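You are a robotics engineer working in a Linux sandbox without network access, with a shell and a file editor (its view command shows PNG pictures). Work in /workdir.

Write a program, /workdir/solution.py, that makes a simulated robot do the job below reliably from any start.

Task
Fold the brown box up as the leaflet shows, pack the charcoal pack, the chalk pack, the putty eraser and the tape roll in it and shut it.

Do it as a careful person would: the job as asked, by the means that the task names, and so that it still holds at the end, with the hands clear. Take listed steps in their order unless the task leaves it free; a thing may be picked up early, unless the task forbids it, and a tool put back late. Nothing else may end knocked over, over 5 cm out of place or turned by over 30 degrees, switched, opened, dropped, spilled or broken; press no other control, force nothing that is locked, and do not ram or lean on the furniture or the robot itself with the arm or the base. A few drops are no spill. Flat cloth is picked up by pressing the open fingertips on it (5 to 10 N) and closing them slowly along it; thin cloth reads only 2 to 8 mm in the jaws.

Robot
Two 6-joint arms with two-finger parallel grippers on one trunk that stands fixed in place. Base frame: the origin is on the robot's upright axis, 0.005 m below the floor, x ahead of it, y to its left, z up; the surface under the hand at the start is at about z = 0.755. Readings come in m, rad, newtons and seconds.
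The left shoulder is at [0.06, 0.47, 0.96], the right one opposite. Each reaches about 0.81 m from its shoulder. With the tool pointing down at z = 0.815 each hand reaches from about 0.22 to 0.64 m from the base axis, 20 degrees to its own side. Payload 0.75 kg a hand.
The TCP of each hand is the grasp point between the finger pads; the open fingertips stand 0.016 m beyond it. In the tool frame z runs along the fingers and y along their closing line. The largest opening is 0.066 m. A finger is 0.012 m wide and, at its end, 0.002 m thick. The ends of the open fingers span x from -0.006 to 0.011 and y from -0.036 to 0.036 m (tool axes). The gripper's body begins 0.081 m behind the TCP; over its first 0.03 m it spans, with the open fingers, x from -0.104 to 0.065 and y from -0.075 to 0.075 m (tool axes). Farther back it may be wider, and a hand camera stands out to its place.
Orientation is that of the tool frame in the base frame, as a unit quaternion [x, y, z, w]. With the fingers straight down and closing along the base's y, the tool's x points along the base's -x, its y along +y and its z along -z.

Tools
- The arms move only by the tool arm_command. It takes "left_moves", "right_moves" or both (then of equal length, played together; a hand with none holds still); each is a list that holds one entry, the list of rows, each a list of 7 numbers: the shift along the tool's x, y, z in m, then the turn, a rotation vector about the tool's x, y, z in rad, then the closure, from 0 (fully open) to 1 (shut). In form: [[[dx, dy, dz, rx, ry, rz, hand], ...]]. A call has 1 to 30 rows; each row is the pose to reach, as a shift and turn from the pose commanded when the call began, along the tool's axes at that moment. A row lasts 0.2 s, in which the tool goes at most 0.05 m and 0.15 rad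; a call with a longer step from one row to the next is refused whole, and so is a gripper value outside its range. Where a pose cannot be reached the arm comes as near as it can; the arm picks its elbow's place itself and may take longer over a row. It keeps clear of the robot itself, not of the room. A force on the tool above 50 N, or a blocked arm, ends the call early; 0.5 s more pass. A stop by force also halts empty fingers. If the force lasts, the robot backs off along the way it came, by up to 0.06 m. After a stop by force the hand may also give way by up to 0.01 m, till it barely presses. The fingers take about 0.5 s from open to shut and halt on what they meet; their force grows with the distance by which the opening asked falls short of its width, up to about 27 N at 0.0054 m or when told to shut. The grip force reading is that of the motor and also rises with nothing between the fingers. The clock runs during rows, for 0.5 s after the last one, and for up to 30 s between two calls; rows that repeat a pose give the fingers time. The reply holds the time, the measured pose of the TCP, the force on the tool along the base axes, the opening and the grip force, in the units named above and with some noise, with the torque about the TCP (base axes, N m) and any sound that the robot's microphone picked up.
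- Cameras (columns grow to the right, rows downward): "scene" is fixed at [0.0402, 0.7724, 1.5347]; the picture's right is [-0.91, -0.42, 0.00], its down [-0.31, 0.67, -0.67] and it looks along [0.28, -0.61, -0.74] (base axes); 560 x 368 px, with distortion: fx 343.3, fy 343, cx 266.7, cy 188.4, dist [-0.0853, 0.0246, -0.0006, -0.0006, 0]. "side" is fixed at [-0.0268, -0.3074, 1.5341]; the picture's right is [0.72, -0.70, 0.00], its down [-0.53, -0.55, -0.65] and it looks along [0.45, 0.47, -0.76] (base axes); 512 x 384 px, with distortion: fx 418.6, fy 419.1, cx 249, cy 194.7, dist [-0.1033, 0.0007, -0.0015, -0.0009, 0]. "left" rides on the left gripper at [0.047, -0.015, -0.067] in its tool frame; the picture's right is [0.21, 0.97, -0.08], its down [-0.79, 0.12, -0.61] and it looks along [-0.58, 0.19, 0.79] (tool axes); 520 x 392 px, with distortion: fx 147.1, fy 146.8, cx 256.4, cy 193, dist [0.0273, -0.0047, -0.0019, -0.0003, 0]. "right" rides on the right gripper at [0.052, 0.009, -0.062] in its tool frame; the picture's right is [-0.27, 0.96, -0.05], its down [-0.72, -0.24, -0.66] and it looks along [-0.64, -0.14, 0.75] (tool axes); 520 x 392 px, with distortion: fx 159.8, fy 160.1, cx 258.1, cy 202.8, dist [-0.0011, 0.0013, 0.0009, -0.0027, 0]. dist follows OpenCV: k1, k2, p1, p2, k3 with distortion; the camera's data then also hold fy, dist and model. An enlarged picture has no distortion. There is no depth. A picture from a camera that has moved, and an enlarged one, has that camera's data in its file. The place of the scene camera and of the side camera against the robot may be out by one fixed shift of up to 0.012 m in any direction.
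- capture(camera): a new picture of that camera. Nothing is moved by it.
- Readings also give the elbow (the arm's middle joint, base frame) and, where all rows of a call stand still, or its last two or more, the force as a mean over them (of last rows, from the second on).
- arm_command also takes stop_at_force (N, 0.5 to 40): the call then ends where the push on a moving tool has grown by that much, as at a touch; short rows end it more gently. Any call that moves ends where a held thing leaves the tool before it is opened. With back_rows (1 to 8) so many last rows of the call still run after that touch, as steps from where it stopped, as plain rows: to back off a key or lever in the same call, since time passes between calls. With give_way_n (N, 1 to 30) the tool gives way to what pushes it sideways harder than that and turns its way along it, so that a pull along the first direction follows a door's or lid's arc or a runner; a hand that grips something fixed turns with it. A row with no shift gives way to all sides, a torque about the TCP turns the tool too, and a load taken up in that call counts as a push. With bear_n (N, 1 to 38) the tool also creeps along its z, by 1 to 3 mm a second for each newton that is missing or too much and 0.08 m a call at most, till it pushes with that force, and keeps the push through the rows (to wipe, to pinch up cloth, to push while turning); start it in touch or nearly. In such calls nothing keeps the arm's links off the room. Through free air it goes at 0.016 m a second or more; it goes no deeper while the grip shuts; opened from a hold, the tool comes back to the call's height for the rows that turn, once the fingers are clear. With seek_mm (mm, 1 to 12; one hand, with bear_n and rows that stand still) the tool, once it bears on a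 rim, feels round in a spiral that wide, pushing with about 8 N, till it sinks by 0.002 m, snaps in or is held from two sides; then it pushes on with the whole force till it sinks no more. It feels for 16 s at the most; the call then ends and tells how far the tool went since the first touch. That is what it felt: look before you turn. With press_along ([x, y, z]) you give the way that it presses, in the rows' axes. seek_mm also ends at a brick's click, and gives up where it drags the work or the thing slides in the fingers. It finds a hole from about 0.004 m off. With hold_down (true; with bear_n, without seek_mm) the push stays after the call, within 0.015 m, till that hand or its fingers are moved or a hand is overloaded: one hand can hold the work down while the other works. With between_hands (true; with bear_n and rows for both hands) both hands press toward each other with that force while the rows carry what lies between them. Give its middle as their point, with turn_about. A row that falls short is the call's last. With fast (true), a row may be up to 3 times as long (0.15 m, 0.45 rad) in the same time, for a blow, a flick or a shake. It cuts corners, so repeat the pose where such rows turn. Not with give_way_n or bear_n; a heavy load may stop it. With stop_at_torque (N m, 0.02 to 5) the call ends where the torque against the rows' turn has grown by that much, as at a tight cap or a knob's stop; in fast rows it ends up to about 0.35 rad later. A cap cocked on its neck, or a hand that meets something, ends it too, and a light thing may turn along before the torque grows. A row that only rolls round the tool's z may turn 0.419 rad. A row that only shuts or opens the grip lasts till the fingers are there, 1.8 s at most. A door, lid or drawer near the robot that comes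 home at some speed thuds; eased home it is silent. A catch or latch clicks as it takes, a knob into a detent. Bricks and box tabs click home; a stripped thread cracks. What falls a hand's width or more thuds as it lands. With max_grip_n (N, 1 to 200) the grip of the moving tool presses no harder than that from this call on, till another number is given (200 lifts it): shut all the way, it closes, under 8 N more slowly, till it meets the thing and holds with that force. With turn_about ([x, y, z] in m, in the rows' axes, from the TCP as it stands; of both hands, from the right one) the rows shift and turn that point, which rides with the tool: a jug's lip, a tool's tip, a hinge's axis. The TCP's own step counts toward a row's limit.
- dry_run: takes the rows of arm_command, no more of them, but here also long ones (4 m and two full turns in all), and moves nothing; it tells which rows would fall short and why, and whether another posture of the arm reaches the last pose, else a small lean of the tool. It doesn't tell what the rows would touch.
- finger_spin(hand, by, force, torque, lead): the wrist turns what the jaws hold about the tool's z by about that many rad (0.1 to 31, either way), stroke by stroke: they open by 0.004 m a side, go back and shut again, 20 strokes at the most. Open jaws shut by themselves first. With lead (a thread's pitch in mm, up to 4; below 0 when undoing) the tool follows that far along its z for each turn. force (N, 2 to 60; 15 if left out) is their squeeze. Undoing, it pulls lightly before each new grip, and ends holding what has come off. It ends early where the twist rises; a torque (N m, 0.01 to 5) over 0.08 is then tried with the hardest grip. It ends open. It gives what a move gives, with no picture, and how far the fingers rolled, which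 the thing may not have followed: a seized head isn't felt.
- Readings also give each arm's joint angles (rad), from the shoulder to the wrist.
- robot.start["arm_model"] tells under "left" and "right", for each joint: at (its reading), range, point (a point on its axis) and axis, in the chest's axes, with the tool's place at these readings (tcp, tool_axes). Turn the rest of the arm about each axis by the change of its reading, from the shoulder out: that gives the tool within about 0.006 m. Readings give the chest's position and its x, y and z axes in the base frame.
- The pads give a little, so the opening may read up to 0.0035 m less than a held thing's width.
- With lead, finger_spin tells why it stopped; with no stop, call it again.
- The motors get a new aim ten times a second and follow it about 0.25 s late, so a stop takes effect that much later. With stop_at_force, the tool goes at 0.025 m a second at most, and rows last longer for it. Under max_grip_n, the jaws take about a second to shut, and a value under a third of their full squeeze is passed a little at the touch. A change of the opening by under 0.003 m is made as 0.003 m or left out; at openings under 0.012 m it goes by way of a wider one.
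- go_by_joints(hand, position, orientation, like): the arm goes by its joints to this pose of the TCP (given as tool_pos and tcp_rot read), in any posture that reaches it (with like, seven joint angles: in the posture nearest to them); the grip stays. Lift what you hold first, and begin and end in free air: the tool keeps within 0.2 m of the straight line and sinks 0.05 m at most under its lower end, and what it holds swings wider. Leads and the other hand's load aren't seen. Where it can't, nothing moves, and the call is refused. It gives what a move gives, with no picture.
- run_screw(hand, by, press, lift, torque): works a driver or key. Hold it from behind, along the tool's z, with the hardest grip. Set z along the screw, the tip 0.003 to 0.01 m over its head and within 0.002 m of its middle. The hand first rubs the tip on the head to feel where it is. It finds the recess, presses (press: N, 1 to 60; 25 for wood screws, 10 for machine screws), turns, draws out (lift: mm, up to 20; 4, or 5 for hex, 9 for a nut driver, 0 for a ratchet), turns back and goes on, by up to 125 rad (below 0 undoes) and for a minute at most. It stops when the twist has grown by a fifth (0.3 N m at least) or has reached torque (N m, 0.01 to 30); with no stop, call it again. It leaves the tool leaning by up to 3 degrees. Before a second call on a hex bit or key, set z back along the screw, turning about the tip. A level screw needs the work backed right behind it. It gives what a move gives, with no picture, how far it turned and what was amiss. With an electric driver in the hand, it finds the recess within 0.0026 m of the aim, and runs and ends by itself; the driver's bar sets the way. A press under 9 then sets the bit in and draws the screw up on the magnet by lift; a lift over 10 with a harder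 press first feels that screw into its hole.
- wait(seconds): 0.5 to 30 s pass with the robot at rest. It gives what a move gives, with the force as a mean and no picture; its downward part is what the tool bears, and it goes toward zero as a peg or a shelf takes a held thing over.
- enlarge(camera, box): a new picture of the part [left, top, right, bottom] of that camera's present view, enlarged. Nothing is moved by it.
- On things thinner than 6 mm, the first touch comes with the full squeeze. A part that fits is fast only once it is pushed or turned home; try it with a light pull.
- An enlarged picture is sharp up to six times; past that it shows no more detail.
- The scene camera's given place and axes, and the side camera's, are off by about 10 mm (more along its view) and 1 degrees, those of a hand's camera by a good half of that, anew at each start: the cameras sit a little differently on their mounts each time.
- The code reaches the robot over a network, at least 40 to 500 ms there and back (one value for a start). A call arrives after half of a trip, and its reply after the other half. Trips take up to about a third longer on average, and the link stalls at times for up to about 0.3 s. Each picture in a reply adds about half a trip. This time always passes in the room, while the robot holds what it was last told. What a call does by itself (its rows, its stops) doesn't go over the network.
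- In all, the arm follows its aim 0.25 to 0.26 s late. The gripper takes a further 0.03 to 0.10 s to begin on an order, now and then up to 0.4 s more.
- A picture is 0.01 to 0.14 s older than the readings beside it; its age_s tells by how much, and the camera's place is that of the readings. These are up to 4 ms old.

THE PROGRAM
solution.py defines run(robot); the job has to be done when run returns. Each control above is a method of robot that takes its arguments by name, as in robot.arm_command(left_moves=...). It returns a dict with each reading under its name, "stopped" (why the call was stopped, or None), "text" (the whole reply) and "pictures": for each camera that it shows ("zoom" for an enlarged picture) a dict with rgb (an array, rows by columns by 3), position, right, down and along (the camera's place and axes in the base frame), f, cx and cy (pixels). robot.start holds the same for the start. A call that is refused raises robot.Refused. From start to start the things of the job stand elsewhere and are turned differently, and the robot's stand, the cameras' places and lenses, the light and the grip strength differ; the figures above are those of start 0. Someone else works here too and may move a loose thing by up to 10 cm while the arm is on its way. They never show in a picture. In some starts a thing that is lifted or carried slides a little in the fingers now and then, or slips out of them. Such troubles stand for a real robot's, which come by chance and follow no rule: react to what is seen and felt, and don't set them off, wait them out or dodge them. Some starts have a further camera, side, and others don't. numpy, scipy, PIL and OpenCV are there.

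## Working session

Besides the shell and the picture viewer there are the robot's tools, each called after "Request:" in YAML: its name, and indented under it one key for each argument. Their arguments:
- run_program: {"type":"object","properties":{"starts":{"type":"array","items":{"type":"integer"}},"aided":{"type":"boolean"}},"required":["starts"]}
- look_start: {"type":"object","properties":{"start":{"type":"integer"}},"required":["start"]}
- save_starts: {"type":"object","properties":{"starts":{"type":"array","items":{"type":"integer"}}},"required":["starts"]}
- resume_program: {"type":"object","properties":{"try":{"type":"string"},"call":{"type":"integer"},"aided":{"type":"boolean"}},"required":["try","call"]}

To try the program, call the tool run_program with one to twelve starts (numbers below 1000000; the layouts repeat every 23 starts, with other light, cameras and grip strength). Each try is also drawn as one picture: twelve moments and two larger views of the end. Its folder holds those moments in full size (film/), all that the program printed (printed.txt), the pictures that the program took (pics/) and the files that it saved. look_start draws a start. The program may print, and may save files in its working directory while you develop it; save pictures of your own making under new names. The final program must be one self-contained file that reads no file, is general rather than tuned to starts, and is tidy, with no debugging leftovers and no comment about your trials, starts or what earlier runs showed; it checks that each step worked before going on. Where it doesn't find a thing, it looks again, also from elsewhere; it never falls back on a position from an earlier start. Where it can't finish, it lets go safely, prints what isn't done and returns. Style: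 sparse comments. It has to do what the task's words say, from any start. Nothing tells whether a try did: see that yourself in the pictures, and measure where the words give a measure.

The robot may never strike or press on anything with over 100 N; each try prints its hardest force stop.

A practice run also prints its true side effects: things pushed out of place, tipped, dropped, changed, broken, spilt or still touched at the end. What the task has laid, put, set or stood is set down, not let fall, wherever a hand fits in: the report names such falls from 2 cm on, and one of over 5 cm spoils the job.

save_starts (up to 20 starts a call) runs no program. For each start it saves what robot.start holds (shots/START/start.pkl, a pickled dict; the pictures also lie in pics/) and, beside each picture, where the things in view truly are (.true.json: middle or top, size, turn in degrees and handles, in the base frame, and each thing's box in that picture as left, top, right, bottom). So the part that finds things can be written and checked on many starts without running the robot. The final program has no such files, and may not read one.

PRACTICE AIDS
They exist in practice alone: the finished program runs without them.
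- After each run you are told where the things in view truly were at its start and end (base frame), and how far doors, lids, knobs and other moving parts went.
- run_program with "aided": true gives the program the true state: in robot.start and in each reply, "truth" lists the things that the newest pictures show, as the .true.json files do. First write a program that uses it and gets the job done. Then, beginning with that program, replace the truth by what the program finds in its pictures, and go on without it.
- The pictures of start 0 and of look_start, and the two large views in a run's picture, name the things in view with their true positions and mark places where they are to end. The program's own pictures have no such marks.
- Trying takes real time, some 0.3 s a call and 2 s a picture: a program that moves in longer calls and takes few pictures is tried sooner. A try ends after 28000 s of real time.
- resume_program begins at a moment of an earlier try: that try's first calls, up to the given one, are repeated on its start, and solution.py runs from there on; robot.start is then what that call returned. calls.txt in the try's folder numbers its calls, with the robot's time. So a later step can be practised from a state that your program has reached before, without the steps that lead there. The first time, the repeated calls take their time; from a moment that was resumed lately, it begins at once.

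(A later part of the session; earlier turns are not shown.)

```bash
cd /workdir && wc -l src/*.py && cat src/ORDER
```

```text
  203 src/arm.py
  179 src/box.py
  167 src/dev.py
   39 src/e1.py
    6 src/e2.py
   38 src/e3.py
  383 src/job.py
  100 src/kin.py
  172 src/plan.py
  228 src/see.py
   56 src/things.py
 1571 total
kin
box
arm
see
things
plan
job
```

```bash
cd /workdir && cat src/job.py
```

```text
WORK_PLACE = np.array([0.45, 0.18, 0.753])
FRONT_STATION = (0.405, 0.235)
HAND_CAMERA = np.array([50, 0, -65]) * MM


class Stance:
    """Hand poses across a crease: x into the parent panel, z up from it (mm), roll toward the parent (degrees)."""

    def __init__(self, name, along, flip, tilt):
        self.name, self.along, self.flip, self.tilt = name, along, flip, tilt

    def at(self, box, x, z, roll, gap, finger=1):
        R = rot(EY * roll * DEG) @ rot(EX * self.tilt * DEG) @ np.c_[self.flip * EY, self.flip * EX, -EZ]
        tip = TIP + (EY * finger * self.flip * gap / 2 - EX * 8.5 * np.sign(self.tilt * self.flip)) * MM
        return box.crease(self.name, self.along) @ pose(R, np.array([x, 0, z]) * MM - R @ tip)

    def gripping(self, box, radius, angle, lag=3):
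        return self.at(box, -radius * math.cos(angle * DEG), radius * math.sin(angle * DEG), angle + lag - 90, 0)


def stances(name, places, tilts=(0, 10, -10, 20, -20, 30, -30)):
    return [(abs(along - places[0]) / 300 + abs(tilt) / 60, Stance(name, along, flip, tilt)) for along in places for flip in (1, -1) for tilt in tilts]


def endwise(box, name, along, end, radius, angle, flip):
    """Hand pose that holds a panel by one end, the fingers lying along the crease."""
    R = rot(EY * angle * DEG)
    y, z = flip * R[:, 2], -end * EY
    tool = np.c_[np.cross(y, z), y, z]
    return box.crease(name, along) @ pose(tool, -R[:, 0] * radius * MM - tool @ TIP)


class Watcher(Mover):
    """Keeps track of the box and the things."""

    def __init__(self, robot):
        super().__init__(robot)
        self.fixed = {n: View(p, np.zeros(6)) for n, p in robot.start['pictures'].items() if n in ('scene', 'side')}
        self.edge = None

    def at(self, u, v, w=0):
        return apply(self.box.T, np.array([u, v, w]) * MM)

    def way(self, u, v, w=0):
        return self.box.T[:3, :3] @ [u, v, w]

    def blockers(self):
        return np.vstack([self.left.blockers(), self.right.blockers()])

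    def snapshot(self, arm):
        return View(self.rig.robot.capture(camera=arm.name)['pictures'][arm.name], arm.mount, arm, self.blockers())

    def overviews(self, centre, radius):
        views = []
        for name, cam in self.fixed.items():
            size = np.array(cam.rgb.shape[1::-1])
            middle = np.clip(cam.project(centre), 20, size - 20)
            half = radius / np.linalg.norm(centre - cam.T[:3, 3]) * cam.focal * [1, 0.8]
            window = np.r_[np.maximum(middle - half, 0), np.minimum(middle + half, size)].astype(int).tolist()
            views.append(View(self.rig.robot.enlarge(camera=name, box=window)['pictures']['zoom'], cam.mount, None, self.blockers()))
        return views

    def view_from(self, arm, target, bearing, distance=0.22, slant=25):
        """Takes a hand picture of the target from about this bearing (degrees)."""
        def station(option):
            turn, slant, distance = option
            way = rot(EZ * (bearing + turn) * DEG) @ EX
            T = hand_pose(target, np.cross(way, EZ), way * (slant - 10) * DEG)
            eye = target + distance * (math.sin(slant * DEG) * way + math.cos(slant * DEG) * EZ)
            return [pose(T[:3, :3], eye - T[:3, :3] @ HAND_CAMERA)]

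        options = [(abs(turn) / 100 + abs(more) / 60 + 6 * far, (turn, slant + more, distance + far))
                   for turn in range(-180, 180, 20) for more in (0, -15, 15, 30) for far in (0, 0.05, 0.1, 0.18)]
        self.travel(arm, station(self.choose(arm, options, station, touching=False))[0], FULL_GAP)
        return self.snapshot(arm)

    def wake(self):
        for arm in (self.left, self.right):
            self.rig.anchor(arm, pose(np.diag([-1., 1, -1]), arm.read[:3, 3] + 0.01 * EZ))

    def find_blank(self):
        guess = self.box = Box(pose(None, WORK_PLACE))
        self.park(self.right)
        for bearing, shift in ((180, 0), (120, 0.12), (200, -0.12)):
            views = [self.view_from(self.left, WORK_PLACE + (0.06 + shift) * EY, bearing, 0.42, 15)] + self.overviews(WORK_PLACE, 0.55)
            scores, boxes = zip(*[search(v, guess, (0.17, 0.28), 60 * DEG, 14 * MM) for v in views])
            if max(scores) > 0.55:
                self.box = boxes[0 if scores[0] > 0.55 else np.argmax(scores)]
                return views
        raise Trouble('the flat box is not to be seen')

    def survey(self):
        views = self.find_blank()
        for arm, stations in ((self.left, ((0, 150, 100, 25), (-90, 120, 170, 40), (80, 130, -130, 10), (90, -110, 140, 35), (-90, -110, 60, 15),
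                                           (-100, 100, -100, 30), (0, -130, 100, -15), (0, 280, -150, 30))),
                              (self.right, ((-40, -140, -100, 45), (-90, -110, -170, 35), (0, -290, -60, 20), (40, -290, -150, 25), (-60, -290, 150, 10)))):
            views += [self.view_from(arm, self.at(u, v), bearing, 0.22, slant) for u, v, bearing, slant in stations]
            self.park(arm)
        views += [self.snapshot(self.right)] + self.overviews(self.at(0, 0), 0.4)
        self.box = calibrate(views, self.box)
        self.edge = find_table_edge(views, self.box)
        self.board = find_board(views, self.box)
        touches = []
        for arm, spots in ((self.right, ((-75, -150), (30, -150), (-75, -40))), (self.left, ((-75, -120), (75, -120), (75, 120), (-75, 120)))):
            for u, v in spots:
                options = [(abs(turn) / 900, self.leaning(arm, self.at(u, v, 1.5), turn)) for turn in (0, 90, -90)]
                for T in self.ranked(arm, options, lambda T: [T, raised(T, 50)], 0):
                    touches.append(self.touch(arm, T))
                    break
            self.park(arm)
        self.box = calibrate(views, self.box, touches)
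        return views

    def look(self, creases, target=None):
        """Measures the box's place and these creases (name: expected angle, and by how much it may differ)."""
        self.box = self.box.bent({k: angle for k, (angle, _) in creases.items()})
        if target is None:
            target = np.mean([self.box.point(k, *PANELS[k][3].mean(0) / MM) for k in creases or ['base']], 0)
        views = [self.view_from(self.left, target, bearing) for bearing in (215, 125)]
        views += self.overviews(self.at(0, 50, 30), 0.28)
        self.box = track(views, self.box, {k: spread for k, (_, spread) in creases.items()})
        return views

    def station(self, wish):
        """The place nearest to the wished one where the box stands on the table, clear of the board."""
        P = apply(inv(self.box.T), placed(self.box.frames()[EDGE_PANEL], EDGE_POINT))[::4]
        corners = np.array([(-91.5, -96.5, 0), (-91.5, 96.5, 0)]) * MM
        options = [(x, y, yaw) for x in np.arange(-0.01, 0.12, 0.005) for y in np.arange(0, 0.25, 0.005) for yaw in range(-15, 16, 5)]
        for x, y, yaw in sorted(options, key=lambda o: math.hypot(1.5 * o[0], o[1], 0.002 * o[2])):
            T = pose(rot(EZ * yaw * DEG), [wish[0] + x, wish[1] + y, self.box.T[2, 3]])
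            near = apply(T, corners)
            if (near[:, 0] - self.edge[0] - self.edge[1] * near[:, 1]).min() > 4 * MM and self.board_distance(apply(T, P)) > 22 * MM:
                return T
        return self.box.T

    def board_distance(self, points):
        return solid_distance(self.board.T[None], -self.board.size[None] / 2, self.board.size[None] / 2, points).min() if self.board else 1.0


class Job(Watcher):
    def __init__(self, robot):
        super().__init__(robot)
        self.keeps = 0.58

    def dwell(self, seconds):
        self.rig.take(self.rig.robot.wait(seconds=seconds))

    def carry(self, goal, lift=0):
        """Slides the box, held in the left hand, to a better place."""
        start, grip = self.box.T, inv(self.box.T) @ raised(self.left.goal, lift)
        P = apply(inv(start), placed(self.box.frames()[EDGE_PANEL], EDGE_POINT))[::4]
        needed, path = min(self.board_distance(apply(start, P)), 15 * MM), []
        for s in np.linspace(0, 1, 7)[1:]:
            T = blend(start, goal, s)
            while self.board_distance(apply(T, P)) < needed:
                T[1, 3] += 3 * MM
            path.append(T @ grip)
        self.rig.move(self.left, path, step=8 * MM)
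        self.box = Box(goal, self.box.angles)

    def roll_up(self, name, roll, push, lift=0):
        """Turns the left hand, and with it the clamped panel, about the crease, and lets go."""
        arm, rig, C, T = self.left, self.rig, self.box.crease(name), self.left.goal

        def turned(angle, height):
            return raised(turn_about(C[:3, 3], C[:3, 1] * angle * DEG) @ T, height)

        rig.move(arm, [turned(a, lift * min(a / 30, 1)) for a in range(5, roll + 1, 5)], step=5 * MM, push=push, rest=12)
        rig.move(arm, [turned(roll - 18, lift / 2)], step=5 * MM, push=push)
        rig.move(arm, [turned(roll - 20, 2)], 52 * MM, rest=1)
        rig.move(arm, [turned(0, 8), turned(0, 75)])

    def pry(self, name):
        """Lifts a flat side by its back ear, gripped edge to edge with one fingertip in the slit beside the back wall."""
        arm, rig, angle = self.left, self.rig, max(self.box.angles[name], 0) * DEG
        edge = -43 * math.cos(angle) + 3.8 * math.sin(angle)
        gap = 40.2 * math.cos(angle) - 2.3 * math.sin(angle)
        options = [(cost + (55 - roll) / 60, (s, roll)) for cost, s in stances(name, [112], (0, 6, -6)) for roll in (55, 45, 35, 25)]
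        here, there = self.box, Box(self.station(FRONT_STATION))
        s, roll = self.choose(arm, options, lambda o: [o[0].at(box, 0, z, t, gap) for box, z, t in (
            (here, 60, -6), (here, 2, -6), (there, 2, 0), (there, 2, o[1] / 2), (there, 6, o[1]))])
        self.approach(arm, s.at(self.box, edge - 5, -1.5, -6, gap, -1), gap * MM)
        rig.move(arm, [s.at(self.box, edge + 2, -1.5, -6, gap, -1)], step=2 * MM, push=-4 * EZ)
        rig.move(arm, [s.at(self.box, edge + 5, -1.5, 0, gap, -1)], step=2 * MM, push=-7 * EZ, rest=1)
        rig.move(arm, [arm.goal], (gap - 9) * MM, push=-7 * EZ, rest=3, max_grip_n=200)
        self.box.T[:3, 3] += self.box.crease(name)[:3, 0] * 5.5 * MM
        if abs(arm.opening / MM - gap + 2) > 2.5:
            rig.move(arm, [raised(arm.goal, 60)], 50 * MM)
            return 0
        self.carry(there.T, 1)
        self.roll_up(name, roll, -2 * EZ, 2)
        return roll

    def lever(self, name):
        """Raises a lifted side further: one fingertip pins the crease, the other clamps the cut edge."""
        arm, rig, press = self.left, self.rig, -12 * EZ
        x, _, z = apply(inv(self.box.crease(name)), self.box.point(name, name[1] * 136.5, 0)) / MM
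        gap = 7 - x + min(z / 6, 3)
        options = [(cost + (50 - roll) / 40, (s, roll)) for cost, s in stances(name, (0, 35, -35, 70, -70)) for roll in (50, 40, 30)]
        s, roll = self.choose(arm, options, lambda o: [o[0].at(self.box, 2, z, t, gap) for z, t in ((60, 0), (2, 0), (2, o[1] / 2), (12, o[1]))])
        self.approach(arm, s.at(self.box, 2, 1.5, -1, gap), gap * MM)
        rig.move(arm, [arm.goal], push=press, rest=1)
        rig.move(arm, [s.at(self.box, 1, 1.5, -1, gap - 9)], (gap - 24) * MM, push=press, rest=3, max_grip_n=9)
        self.roll_up(name, roll, press)
        return self.box.angles[name] + roll

    def bend_over(self, name):
        """Takes a half-raised side between the fingers and bends it well past upright, as it springs back."""
        arm, rig = self.left, self.rig
        options = [(cost + abs(lean - 15) / 30, (s, lean)) for cost, s in stances(name, (0, 35, -35, 70, -70))
                   for lean in (5, 10, 15, 20) if self.box.angles[name] + lean > 60]
        found = next(self.ranked(arm, options, lambda o: [o[0].at(self.box, 2, z, -o[1], 42) for z in (70, 12)]
                                 + [o[0].gripping(self.box, 16, a) for a in (100, 134)], 30 * MM), None)
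        if found is None:
            return self.lever(name)
        s, lean = found
        self.approach(arm, s.at(self.box, 2, 14, -lean, 42), 42 * MM)
        x = 1.5 - 11 * math.tan((lean + 2) * DEG)
        gaps = np.array([30, 24, 18, 14, 10, 6, 3, 0])
        rig.move(arm, [s.at(self.box, x, 11, -lean, max(g, 3)) for g in gaps], gaps * MM, step=2 * MM, rest=2, max_grip_n=22)
        rig.move(arm, [s.gripping(self.box, 11.5, 85)], step=5 * MM)
        self.box = self.box.bent({name: 85})
        self.carry(self.station(FRONT_STATION))
        rig.move(arm, [s.gripping(self.box, 11.5, a, 5) for a in (100, 115, 125, 135)], step=5 * MM)
        self.dwell(10)
        rig.move(arm, [s.gripping(self.box, 11.5, a, 0) for a in (120, 100, 86)], step=5 * MM)
        self.let_go(arm, 36)
        return 135

    def raise_side(self, name):
        for _ in range(12):
            reached = self.pry(name) if self.box.angles[name] < 12 else self.bend_over(name)
            self.look({name: (max(self.keeps * reached, self.box.angles[name]), 14)})
            if reached == 135 and self.box.angles[name] > 66:
                return
        raise Trouble('a side does not stay up')

    def raise_sides(self):
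        first = -1 if self.at(-114, 112)[0] > 0.315 else 1
        for side in (first, -first):
            self.raise_side(('side', side))

    def steady(self, arm, spots, options, poses_of, gap, force=10):
        """Picks one of the options for the arm, and has the other hand hold the blank down at one of the spots, out of its way."""
        helper = self.other(arm)
        holds = [(least / 200 + abs(turn) / 900 + abs(swing) / 300,
                  self.leaning(helper, p, turn, least, rot(EZ * swing * DEG) @ self.toward_shoulder(helper, p)))
                 for p in spots for least in (0, 15, 30, 45) for turn in (0, 70, -70, 140, -140) for swing in (0, 40, -40)]
        for option in self.ranked(arm, options, poses_of, gap):
            for T in self.ranked(helper, holds, lambda T: [T, raised(T, 50)], 0, beside=[arm.solve(X) for X in poses_of(option)]):
                self.approach(helper, T, 0)
                self.rig.move(helper, [T], push=-force * EZ, rest=1)
                return option
        raise OutOfReach('the hands are in each other\'s way')

    def turn_ear(self, name, spots):
        arm, rig, side = self.left, self.rig, name[1]
        end = side * (1 if name[0] == 'back ear' else -1)
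        first, most = self.box.angles[name], min(86 / self.keeps, 155)

        def held(angle, flip, lean, lift=0):
            T = endwise(self.box, name, side * (8 + lift), end, 35, angle, flip)
            tip = apply(T, TIP)
            return hand_pose(tip, T[:3, 1], self.toward_shoulder(arm, tip) * lean * DEG)

        sweep = np.linspace(first, most, 16)
        self.park(arm)
        grip = self.steady(arm, spots, [(lean / 20, (flip, lean)) for flip in (1, -1) for lean in (0, 5, 10)],
                           lambda g: [held(first, *g, 50)] + [held(a, *g) for a in sweep[::3]], 20 * MM)
        self.approach(arm, held(first, *grip), 24 * MM, 45, 18)
        rig.move(arm, [arm.goal], 0, rest=4, max_grip_n=15)
        rig.move(arm, [held(a, *grip) for a in sweep])
        self.dwell(10)
        rest = most * self.keeps
        rig.move(arm, [held(a, *grip) for a in np.linspace(most, rest + 3, 7)])
        rig.move(arm, [arm.goal], 22 * MM, rest=2)
        self.rise(arm, 55)
        self.rise(self.right, 50)
        self.park(self.right)
        self.look({name: (rest, 20)})

    def grasp(self, arm, s, radius=22):
        T = s.gripping(self.box, radius, self.box.angles[s.name], 0)
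        self.approach(arm, T, 26 * MM, 60, 32)
        self.rig.move(arm, [T], 0, rest=4, max_grip_n=22)
        if not 1 * MM < arm.opening < 13 * MM:
            raise Trouble('a wall of the box is not in the fingers')

    def let_go(self, arm, gap=30):
        self.rig.move(arm, [arm.goal], gap * MM, rest=2)
        self.rise(arm)

    def curl_front(self):
        """The left hand holds the near side upright as a stop; the right one pushes the front wall up and over, and pins it."""
        arm, rig, side = self.right, self.rig, ('side', -1)
        arc = [(-108, 4), (-84, 4), (-79, 17), (-66, 41), (-48, 60), (-28, 71), (-8, 74), (10, 72), (24, 64)]
        flat = self.box.angles['front'] < 25
        if not flat:
            local = inv(self.box.crease('front'))
            arc = [apply(local, self.box.bent({'front': a}).point('inner', 0, -175, w))[::2] / MM
                   for a, w in ((self.box.angles['front'], -18), (max(self.box.angles['front'], 55), -3), (75, -2))]

        def path(option):
            s, rolls = option
            poses = [s.at(self.box, x, z, np.interp(x, (-88, 0), rolls), 0) for x, z in arc]
            return [raised(poses[0], 50)] + poses + [s.at(self.box, 40, 52, rolls[1], 0)]

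        options = [(abs(tilt) / 100 + abs(along + 76) / 200 + abs(a + 45) / 100 + abs(b + 45) / 100, (Stance('front', along, flip, tilt), (a, b)))
                   for along in (-74, -50) for flip in (1, -1) for tilt in (0, 12, -12, 24, -24)
                   for a, b in ((-45, -45), (-35, -45), (-35, -58), (-30, -70))]
        self.park(self.left)
        poses = path(self.choose(arm, options, path, 0))
        s = self.choose(self.left, stances(side, (20, 45, 70)), lambda s: [s.gripping(self.box, r, 85) for r in (80, 22)], 26 * MM,
                        beside=[arm.solve(T) for T in poses])
        self.approach(arm, poses[1], 0)
        self.grasp(self.left, s)
        upright = s.gripping(self.box, 22, 93, 5)
        rig.move(self.left, [upright] + [raised(upright, 28)] * flat, step=5 * MM)
        rig.move(arm, poses[2:3], step=5 * MM)
        rig.move(self.left, [upright], step=5 * MM, push=-3 * EZ)
        rig.move(arm, poses[3:-1], step=5 * MM, push=self.way(0, 1.5, -1.5), rest=1)
        self.let_go(self.left)
        self.look({'front': (90, 8), 'top': (35, 15), 'inner': (max(22, self.box.angles['inner']), 15)})
        for _ in range(3):
            front, top, inner = (self.box.angles[k] for k in ('front', 'top', 'inner'))
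            if front > 86.5 and front + top + inner > 168:
                return
            tip = apply(arm.tool, TIP)
            spot = apply(inv(self.box.frames()[NAMES.index('inner')]), tip) / MM
            more = max(179 - 90 - top - inner, 0)
            stages = [self.box.bent({'front': f, 'inner': inner + s * more}) for f, s in (((front + 88) / 2, 0), (88, 0), (89, 0.5), (90, 1))]
            rig.move(arm, [pose(None, b.point('inner', *spot) - tip) @ arm.goal for b in stages], step=3 * MM, push=-3.5 * EZ, rest=1)
            self.look({k: (stages[-1].angles[k], spread) for k, spread in (('front', 4), ('top', 6), ('inner', 10))})
        raise Trouble('the front wall does not come up')

    def lock_front(self):
        arm, rig = self.left, self.rig
        pinned = self.right.goal

        def astride(s, angle, roll=13, radius=30, sink=0):
            """The inner fingertip on the inner wall as it hangs at this angle below level, the outer finger on the front wall's edge."""
            a, r = angle * DEG, roll * DEG
            x = 5 + radius * math.cos(a) + 1.5 * math.sin(a)
            z = 49 - sink - radius * math.sin(a) + 1.5 * math.cos(a)
            dx, dz = x + 2 + max(0, 45 - angle) / 4, 46 - z
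            gap = dx * math.cos(r) + dz * math.sin(r) - 0.123 * max(0, dz * math.cos(r) - dx * math.sin(r))
            return s.at(self.box, x, z, roll, gap), gap * MM

        def follow(angles, squeeze=0, **options):
            poses, gaps = zip(*[astride(s, a) for a in angles])
            rig.move(arm, poses, np.array(gaps) - squeeze * MM, step=3 * MM, **options)

        s = self.choose(arm, stances('front', (0, 20, 40, 60)), lambda s: [raised(astride(s, 0)[0], 40), astride(s, 90)[0]], 40 * MM)
        T, gap = astride(s, 0)
        self.approach(arm, raised(T, 3), gap, 40)
        follow(range(5, 41, 5), push=-4 * EZ, max_grip_n=18)
        rig.move(self.right, [raised(backed(pinned, 20), 10)])
        follow(range(45, 91, 5), 1.5, push=-2 * EZ)
        follow([90], 8, push=-2 * EZ, rest=3)
        rig.heard = ''
        for force in (6, 10, 15):
            rig.move(arm, [astride(s, 90, 3)[0]], 2 * MM, step=2 * MM, push=-4 * EZ, rest=3, max_grip_n=force)
            if arm.opening < 10.3 * MM:
                break
        u = apply(inv(self.box.T) @ pinned, TIP)[0] / MM
        T = pose(None, self.at(u, -85, 49) - apply(pinned, TIP)) @ pinned
        rig.move(self.right, [raised(T, 12)])
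        rig.settle(self.right)
        for force in range(12, 61, 6):
            rig.move(self.right, [T], step=3 * MM, push=-force * EZ, rest=2)
            if 'click' in rig.heard or np.linalg.norm(self.right.force) > 40:
                break
        rig.move(self.right, [T], push=-10 * EZ)
        self.rise(self.right, 40)
        self.park(self.right)
        rig.move(arm, [s.at(self.box, 40, 20, 0, 60)], 60 * MM, step=3 * MM, rest=2)
        self.rise(arm, 70)
        if 'click' not in rig.heard:
            self.look({'front': (55, 12), 'top': (40, 15), 'inner': (70, 12)})
            raise Trouble('the tabs of the front wall did not click')
        self.look({'front': (89.5, 1), 'top': (88, 2), 'inner': (91, 2)})
```

```bash
cd /workdir && cat src/arm.py src/plan.py
```

```text
class Trouble(Exception):
    pass


class Stopped(Trouble):
    pass


class OutOfReach(Trouble):
    pass


def small(x):
    return pose(rot(x[3:6]), x[:3])


FULL_GAP = 65.9 * MM
TIP = np.array([2.5, 0, 16]) * MM


class Arm:
    """Plans in true poses. Sag and friction of the soft joints are fed forward."""
    SAG = np.array([0, 3.15, 1.8, 17, 12, 0]) * 1e-3
    DRY = np.array([2.9, 9.5, 8, 3.4, 4.6, 4.2]) * 1e-3
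    LOADED = np.array([0, 1.4, 0, 0, 0, 0]) * 1e-3
    STIFFNESS = np.array([43, 265, 227, 78, 37, 10.4])

    def __init__(self, name, start):
        self.name = name
        self.kin = Kinematics(start['arm_model'][name], start['chest position'])
        self.offsets, self.mount = np.zeros(6), np.zeros(6)
        self.way, self.trim = np.zeros(6), np.zeros(6)
        self.shoulder_bias, self.preload, self.push = np.zeros(2), np.zeros(6), np.zeros(3)
        self.command = self.aim = None
        self.take(start)
        self.gap = self.opening

    def take(self, reply):
        n = self.name
        self.read = pose(Rotation.from_quat(reply[n + '_tcp_rot']).as_matrix(), reply[n + '_tool_pos'])
        self.q = np.delete(reply[n + '_joint angles'], 2)
        self.opening = reply[n + '_opening']
        self.force = np.array(reply[n + '_ft_force'])

    def correction(self, q):
        return self.kin.forward(q + self.offsets) @ inv(self.kin.forward(q))

    @property
    def tool(self):
        return self.correction(self.q) @ self.read

    @property
    def goal(self):
        return self.kin.forward(self.aim)

    def blockers(self):
        """Spheres that cover what the arm hides from a camera."""
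        T, _, joints = self.kin.chain(self.q + self.offsets)
        hand = [(2.5 - 0.08 * d, f * (self.opening / MM / 2 + 0.3 * d + 1), 16 - d, 5 + 0.28 * d) for d in range(2, 75, 6) for f in (-1, 1)]
        hand = np.array(hand + [(0, y, -100, 30) for y in (-50, 0, 50)] + [(-85, 0, -112, 35), (52, 0, -78, 18), (0, 0, -150, 42)]) * MM
        links = [(*(a + (b - a) * s), 0.045) for a, b in zip(joints[1:3], joints[2:4]) for s in np.linspace(0, 1, 7)]
        return np.vstack([np.c_[apply(T, hand[:, :3]), hand[:, 3]], links])

    def gravity(self, q):
        T, axes, points = self.kin.chain(q)
        torque = np.zeros(6)
        for mass, p, n in ((0.79, 0.3 * points[1] + 0.7 * points[2], 2), (0.73, 0.38 * points[2] + 0.62 * points[3], 3),
                           (0.75, points[3] + 0.075 * T[:3, 2], 6)):
            torque[:n] += np.sum(np.cross(p - points[:n], -9.81 * mass * EZ) * axes[:n], 1)
        return torque

    def solve(self, T):
        if self.kin.margin(T) <= 0:
            raise OutOfReach(f'the {self.name} hand cannot reach {np.round(T[:3, 3], 3)}')
        return self.kin.inverse(T)

    def step_to(self, q, push):
        dq = (q - self.aim) / 0.0006
        torque = self.kin.jacobian(q).T @ np.r_[push, np.cross(self.kin.forward(q)[:3, :3] @ TIP, push)]
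        preload = torque / self.STIFFNESS
        self.way = np.clip(self.way + dq + (preload - self.preload) / 0.004, -1, 1)
        self.aim, self.preload, self.push = q, preload, push
        g = self.gravity(q)
        lag = self.SAG * g - self.way * (self.DRY + self.LOADED * np.abs(g - torque))
        lag[1] += self.shoulder_bias @ [1, self.way[1]]
        T = self.kin.forward(q - self.offsets - lag + preload)
        return pose(rot(self.trim[3:]) @ T[:3, :3], T[:3, 3] + self.trim[:3])

    def halted(self):
        q = self.kin.inverse(self.read)
        self.command = self.kin.forward(q - self.SAG * self.gravity(q))

    def error(self):
        goal, tool = self.goal, self.tool
        return np.r_[goal[:3, 3] - tool[:3, 3], rotvec(goal[:3, :3] @ tool[:3, :3].T)]


class Rig:
    def __init__(self, robot):
        self.robot = robot
        self.left, self.right = Arm('left', robot.start), Arm('right', robot.start)
        self.arms = {'left': self.left, 'right': self.right}
        self.heard = ''

    def take(self, reply):
        for arm in self.arms.values():
            arm.take(reply)
        self.heard += reply['text']

    def anchor(self, arm, T):
        reply = self.robot.go_by_joints(hand=arm.name, position=T[:3, 3].tolist(),
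                                        orientation=Rotation.from_matrix(T[:3, :3]).as_quat().tolist())
        self.take(reply)
        arm.command, arm.aim = T, arm.q + arm.offsets
        arm.way, arm.trim = np.zeros(6), np.zeros(6)

    def play(self, tracks, **options):
        """tracks: per arm, equally many (joint angles, finger gap, push)."""
        rows = {arm: [] for arm in tracks}
        last = {arm: arm.command for arm in tracks}
        for steps in zip(*tracks.values()):
            aims = {arm: (arm.step_to(q, push), gap) for arm, (q, gap, push) in zip(tracks, steps)}
            moves = [inv(last[arm]) @ T for arm, (T, _) in aims.items()]
            n = 1 + int(max(max(np.linalg.norm(D[:3, 3]) / 0.048, np.linalg.norm(rotvec(D[:3, :3])) / 0.145) for D in moves))
            for arm, (T, gap) in aims.items():
                rows[arm] += [(blend(last[arm], T, (i + 1) / n), gap) for i in range(n)]
                last[arm] = T
        done, total = 0, len(next(iter(rows.values())))
        while done < total:
            part = range(done, min(done + 30, total))
            moves = {}
            for arm in tracks:
                steps = [(inv(arm.command) @ rows[arm][i][0], rows[arm][i][1]) for i in part]
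                moves[arm.name + '_moves'] = [[[*D[:3, 3].tolist(), *rotvec(D[:3, :3]).tolist(), float(np.clip(1 - gap / FULL_GAP, 0, 1))]
                                               for D, gap in steps]]
                arm.command, arm.gap = rows[arm][part[-1]]
            reply = self.robot.arm_command(**moves, **options)
            self.take(reply)
            if 'out of reach' in reply['text']:
                for arm in tracks:
                    arm.halted()
                raise Stopped('a hand fell short of its path')
            if not reply['stopped']:
                done += len(part)
                continue
            for arm in tracks:
                arm.halted()
            if 'held thing' not in reply['stopped']:
                raise Stopped(reply['stopped'])
            done += int(re.search(r'row (\d+)', reply['stopped']).group(1))
            done = min(done, total - 1)

    def line(self, arm, poses, gap=None, step=10 * MM, rest=0, push=(0, 0, 0)):
        track, A, now, push = [], arm.goal, arm.gap, np.array(push, float)
        gaps = gap if np.ndim(gap) else [arm.gap if gap is None else gap] * len(poses)
        for B, g in zip(poses, gaps):
            D = inv(A) @ B
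            n = 1 + int(max(np.linalg.norm(D[:3, 3]) / step, np.linalg.norm(rotvec(D[:3, :3])) / min(0.12, 15 * step)))
            track += [(arm.solve(blend(A, B, (i + 1) / n)), now + (g - now) * (i + 1) / n, push) for i in range(n)]
            A, now = B, g
        return track + track[-1:] * rest

    def move(self, arm, poses, gap=None, step=10 * MM, rest=0, push=(0, 0, 0), **options):
        self.play({arm: self.line(arm, poses, gap, step, rest, push)}, **options)

    def swing(self, arm, postures, gap=None):
        track, q0 = [], arm.aim
        for q1 in postures:
            shift = np.linalg.norm((arm.kin.forward(q1) - arm.kin.forward(q0))[:3, 3])
            n = 1 + int(max(np.linalg.norm(q1 - q0) / 0.13, shift / 0.035))
            track += [(q0 + (q1 - q0) * (i + 1) / n, arm.gap if gap is None else gap, np.zeros(3)) for i in range(n)]
            q0, swept = q1, abs(q1[1] - q0[1])
        arm.trim = np.zeros(6)
        self.play({arm: track + track[-1:] * 2})
        if swept > 0.05:
            miss = -arm.error()[2] / arm.kin.jacobian(arm.q)[2, 1]
            arm.shoulder_bias += 0.2 * np.clip(miss, -0.008, 0.008) * np.array([1, arm.way[1]])

    def pause(self, arm):
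        self.play({arm: [(arm.aim, arm.gap, arm.push)] * 2})

    def nudge(self, arm, twist):
        J = arm.kin.jacobian(arm.aim)
        dq = J.T @ np.linalg.solve(J @ J.T + 1e-5 * np.eye(6), twist)
        arm.way = np.clip(arm.way + dq / 0.0006, -1, 1)
        arm.trim += twist
        self.pause(arm)

    def settle(self, arm, tolerance=0.8 * MM, axes=(1, 1, 1), tries=3):
        for _ in range(tries):
            e = arm.error()[:3] * axes
            if np.abs(e).max() < tolerance:
                break
            self.nudge(arm, np.r_[np.clip(e, -0.01, 0.01), 0, 0, 0])


def hand_pose(tip, closing, lean=(0, 0, 0), finger=0, gap=0.0):
    """Tool pose with a fingertip (0: their middle) at tip. The jaws close along closing; the wrist leans toward lean by its length."""
    y = unit([closing[0], closing[1], 0])
    R = rot(np.cross(EZ, lean)) @ np.c_[np.cross(y, -EZ), y, -EZ]
    return pose(R, tip - R @ (TIP + EY * finger * gap / 2))


def hand_spheres():
    """x, y, z, radius in the tool frame, and how far each moves along y with the finger gap."""
    spheres = []
    for depth, r in ((1, 1), (8, 2.5), (17, 4), (28, 6), (42, 8), (58, 11), (76, 15)):
        for x in (r - np.clip(2.3 + 0.384 * depth, 6, 28), np.clip(7.3 + 0.23 * depth, 11, 23) - r):
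            spheres += [(x, f * (0.123 * depth + r), 16 - depth, r, f * 500) for f in (-1, 1)]
    spheres += [(x, y, -96, 16, 0) for x in (-16, 16) for y in (-60, -36, -12, 12, 36, 60)]
    spheres += [(-52, 0, -108, 20, 0), (-90, 0, -112, 31, 0), (52, 0, -73, 17, 0)] + [(0, 0, z, 38, 0) for z in (-135, -168, -200)]
    return np.array(spheres) * MM


SPHERES = hand_spheres()
FINGER_ENDS, FINGERS = 12, 28
TRUNK_FRONT, TRUNK_TOP = 0.19, 0.86


def solid_distance(frames, low, high, points):
    local = (points - frames[:, None, :3, 3]) @ frames[:, :3, :3]
    return np.linalg.norm(np.maximum(np.maximum(low[:, None] - local, local - high[:, None]), 0), axis=2).min(0)


def raised(T, height):
    return pose(None, EZ * height * MM) @ T


def backed(T, distance):
    return T @ pose(None, -EZ * distance * MM)


class Mover:
    """Moves the arms clear of the table, the trunk, the box, the things and each other."""

    def __init__(self, robot):
        self.rig = Rig(robot)
        self.left, self.right = self.rig.left, self.rig.right
        self.box = self.board = None
        self.things = {}
        self.far_limit = 0.63

    def other(self, arm):
        return self.right if arm is self.left else self.left

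    @property
    def table(self):
        return self.box.T[2, 3] - HALF_CARD

    @staticmethod
    def shape(arm, q, gap):
        T, _, joints = arm.kin.chain(q)
        hand = apply(T, SPHERES[:, :3] + np.outer(SPHERES[:, 4] * gap, EY))
        forearm = joints[3] + np.outer(np.linspace(0.1, 1, 8), joints[2] - joints[3])
        return np.vstack([hand, forearm]), np.r_[SPHERES[:, 3], np.full(8, 0.046)]

    def clearance_test(self, arm, touching=False, box=None, beside=None):
        """Gives the least distance of a posture from all obstacles. When touching, the fingers may meet box and table."""
        other = self.other(arm)
        there, radii = map(np.concatenate, zip(*[self.shape(other, q, FULL_GAP) for q in beside or [other.aim]]))
        frames = (box or self.box).frames()
        solids = [*self.things.values(), self.board or Thing(pose(), np.zeros(3))]
        things, sizes = np.array([t.T for t in solids]), np.array([t.size for t in solids]) / 2
        ends, fingers = (FINGER_ENDS, FINGERS) if touching else (0, 0)

        def clearance(q, gap):
            P, r = self.shape(arm, q, gap)
            height = P[:, 2] - self.table
            return min((height - r)[ends:].min() + 0.01 * touching,
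                       (np.hypot(np.maximum(P[:, 0] - TRUNK_FRONT, 0), np.maximum(P[:, 2] - TRUNK_TOP, 0)) - r).min(),
                       (self.far_limit + 0.25 * height - P[:, 0] - r).min(),
                       (np.linalg.norm(P[:, None] - there, axis=2) - r[:, None] - radii).min() - 0.012,
                       (solid_distance(frames, PANEL_LOW, PANEL_HIGH, P[fingers:]) - r[fingers:]).min(),
                       (solid_distance(things, -sizes, sizes, P[ends:]) - r[ends:]).min())
        return clearance

    def ease(self, arm, poses, gap, clearance):
        """1 if the arm gets through these poses with room to spare, below 0 if it does not."""
        score, last = 1.0, None
        for T in poses:
            margin = arm.kin.margin(T)
            if margin < 0.08:
                return -1.0
            q = arm.kin.inverse(T)
            if last is not None and np.abs(q - last).max() > 1.6:
                return -1.0
            score, last = min(score, (margin - 0.08) / 0.25, clearance(q, gap) / 0.012), q
        return score

    def ranked(self, arm, options, poses_of, gap=FULL_GAP, box=None, beside=None, touching=True):
        """options: (cost, option). Yields those whose poses the arm gets through, cheap and easy ones first."""
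        clearance = self.clearance_test(arm, touching, box, beside)
        found = []
        for cost, option in sorted(options, key=lambda o: o[0]):
            while found and found[-1][0] >= 1 - cost:
                yield found.pop()[1]
            score = self.ease(arm, poses_of(option), gap, clearance)
            if score > 0:
                found = sorted(found + [(score - cost, option)], key=lambda o: o[0])
        yield from (option for _, option in reversed(found))

    def choose(self, arm, *args, **keys):
        for option in self.ranked(arm, *args, **keys):
            return option
        raise OutOfReach(f'no posture of the {arm.name} arm suits this step')

    def home(self, arm):
        return hand_pose(arm.kin.shoulder + [0.2, 0.17 * arm.kin.sense, 0.13], EY)

    def travel(self, arm, T, gap=None):
        gap = arm.gap if gap is None else gap
        clearance, wide = self.clearance_test(arm), max(gap, arm.gap)
        q0, q1 = arm.aim, arm.solve(T)
        needed = min(0.02, clearance(q0, wide) - 0.002, clearance(q1, wide) - 0.002)

        def free(route):
            for a, b in zip([q0] + route, route):
                n = 2 + int(np.linalg.norm((b - a) * [1, 1, 1, 0.5, 0.5, 0.3]) / 0.03)
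                if any(clearance(a + (b - a) * i / n, wide) < needed for i in range(1, n + 1)):
                    return False
            return True

        home = self.home(arm)
        detours = [[]]
        for level in (0.08, 0.13, 0.2, 0.3, 0.35):
            ups = [raised(X, max(0, self.table + level - X[2, 3]) / MM) for X in (arm.goal, T)]
            detours += [ups[:1], ups[1:], ups]
        detours += [[home]] + [[d[0], home, d[1]] for d in detours if len(d) == 2]
        for detour in detours:
            if all(arm.kin.margin(X) > 0.03 for X in detour):
                route = [arm.kin.inverse(X) for X in detour] + [q1]
                if free(route):
                    return self.rig.swing(arm, route, gap)
        raise OutOfReach(f'the {arm.name} arm finds no free way')

    def park(self, arm):
        self.travel(arm, self.home(arm), FULL_GAP)

    def approach(self, arm, T, gap, distance=55, short=8):
        self.travel(arm, raised(T, distance), gap)
        self.rig.move(arm, [raised(T, short)])
        self.rig.settle(arm, axes=(1, 1, 0.5))
        self.rig.move(arm, [T], step=3 * MM)

    def touch(self, arm, T):
        """Feels down for the surface near this pose; gives the arm's readings for the lowest point of the fingertips."""
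        self.approach(arm, raised(T, 8), 0, 45, 6)
        free = arm.error()[2]
        for height in np.arange(5.5, -15, -2.5):
            self.rig.move(arm, [raised(T, height)])
            if free - arm.error()[2] > 3.5 * MM:
                break
        corners = apply(arm.read, np.array([(x, y, 16) for x in (-6, 11) for y in (-2, 2)]) * MM)
        found = arm, arm.q, corners[apply(arm.correction(arm.q), corners)[:, 2].argmin()]
        self.rise(arm, 50)
        return found

    def rise(self, arm, height=60):
        self.rig.move(arm, [raised(arm.goal, height)])

    @staticmethod
    def toward_shoulder(arm, point):
        return unit((arm.kin.shoulder - point) * [1, 1, 0])

    def leaning(self, arm, tip, turn=0.0, least=0.0, way=None):
        """Fingertips at tip, the wrist leaning toward the shoulder as little as the reach allows; turn rolls the hand."""
        way = self.toward_shoulder(arm, tip) if way is None else way
        for lean in np.arange(least, 76, 1.5):
            R = hand_pose(tip, np.cross(way, EZ), way * lean * DEG)[:3, :3] @ rot(EZ * turn * DEG)
            T = pose(R, tip - R @ TIP)
            if np.linalg.norm(T[:3, 3] - R[:, 2] * arm.kin.HAND - arm.kin.shoulder) < 0.586:
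                break
        return T
```

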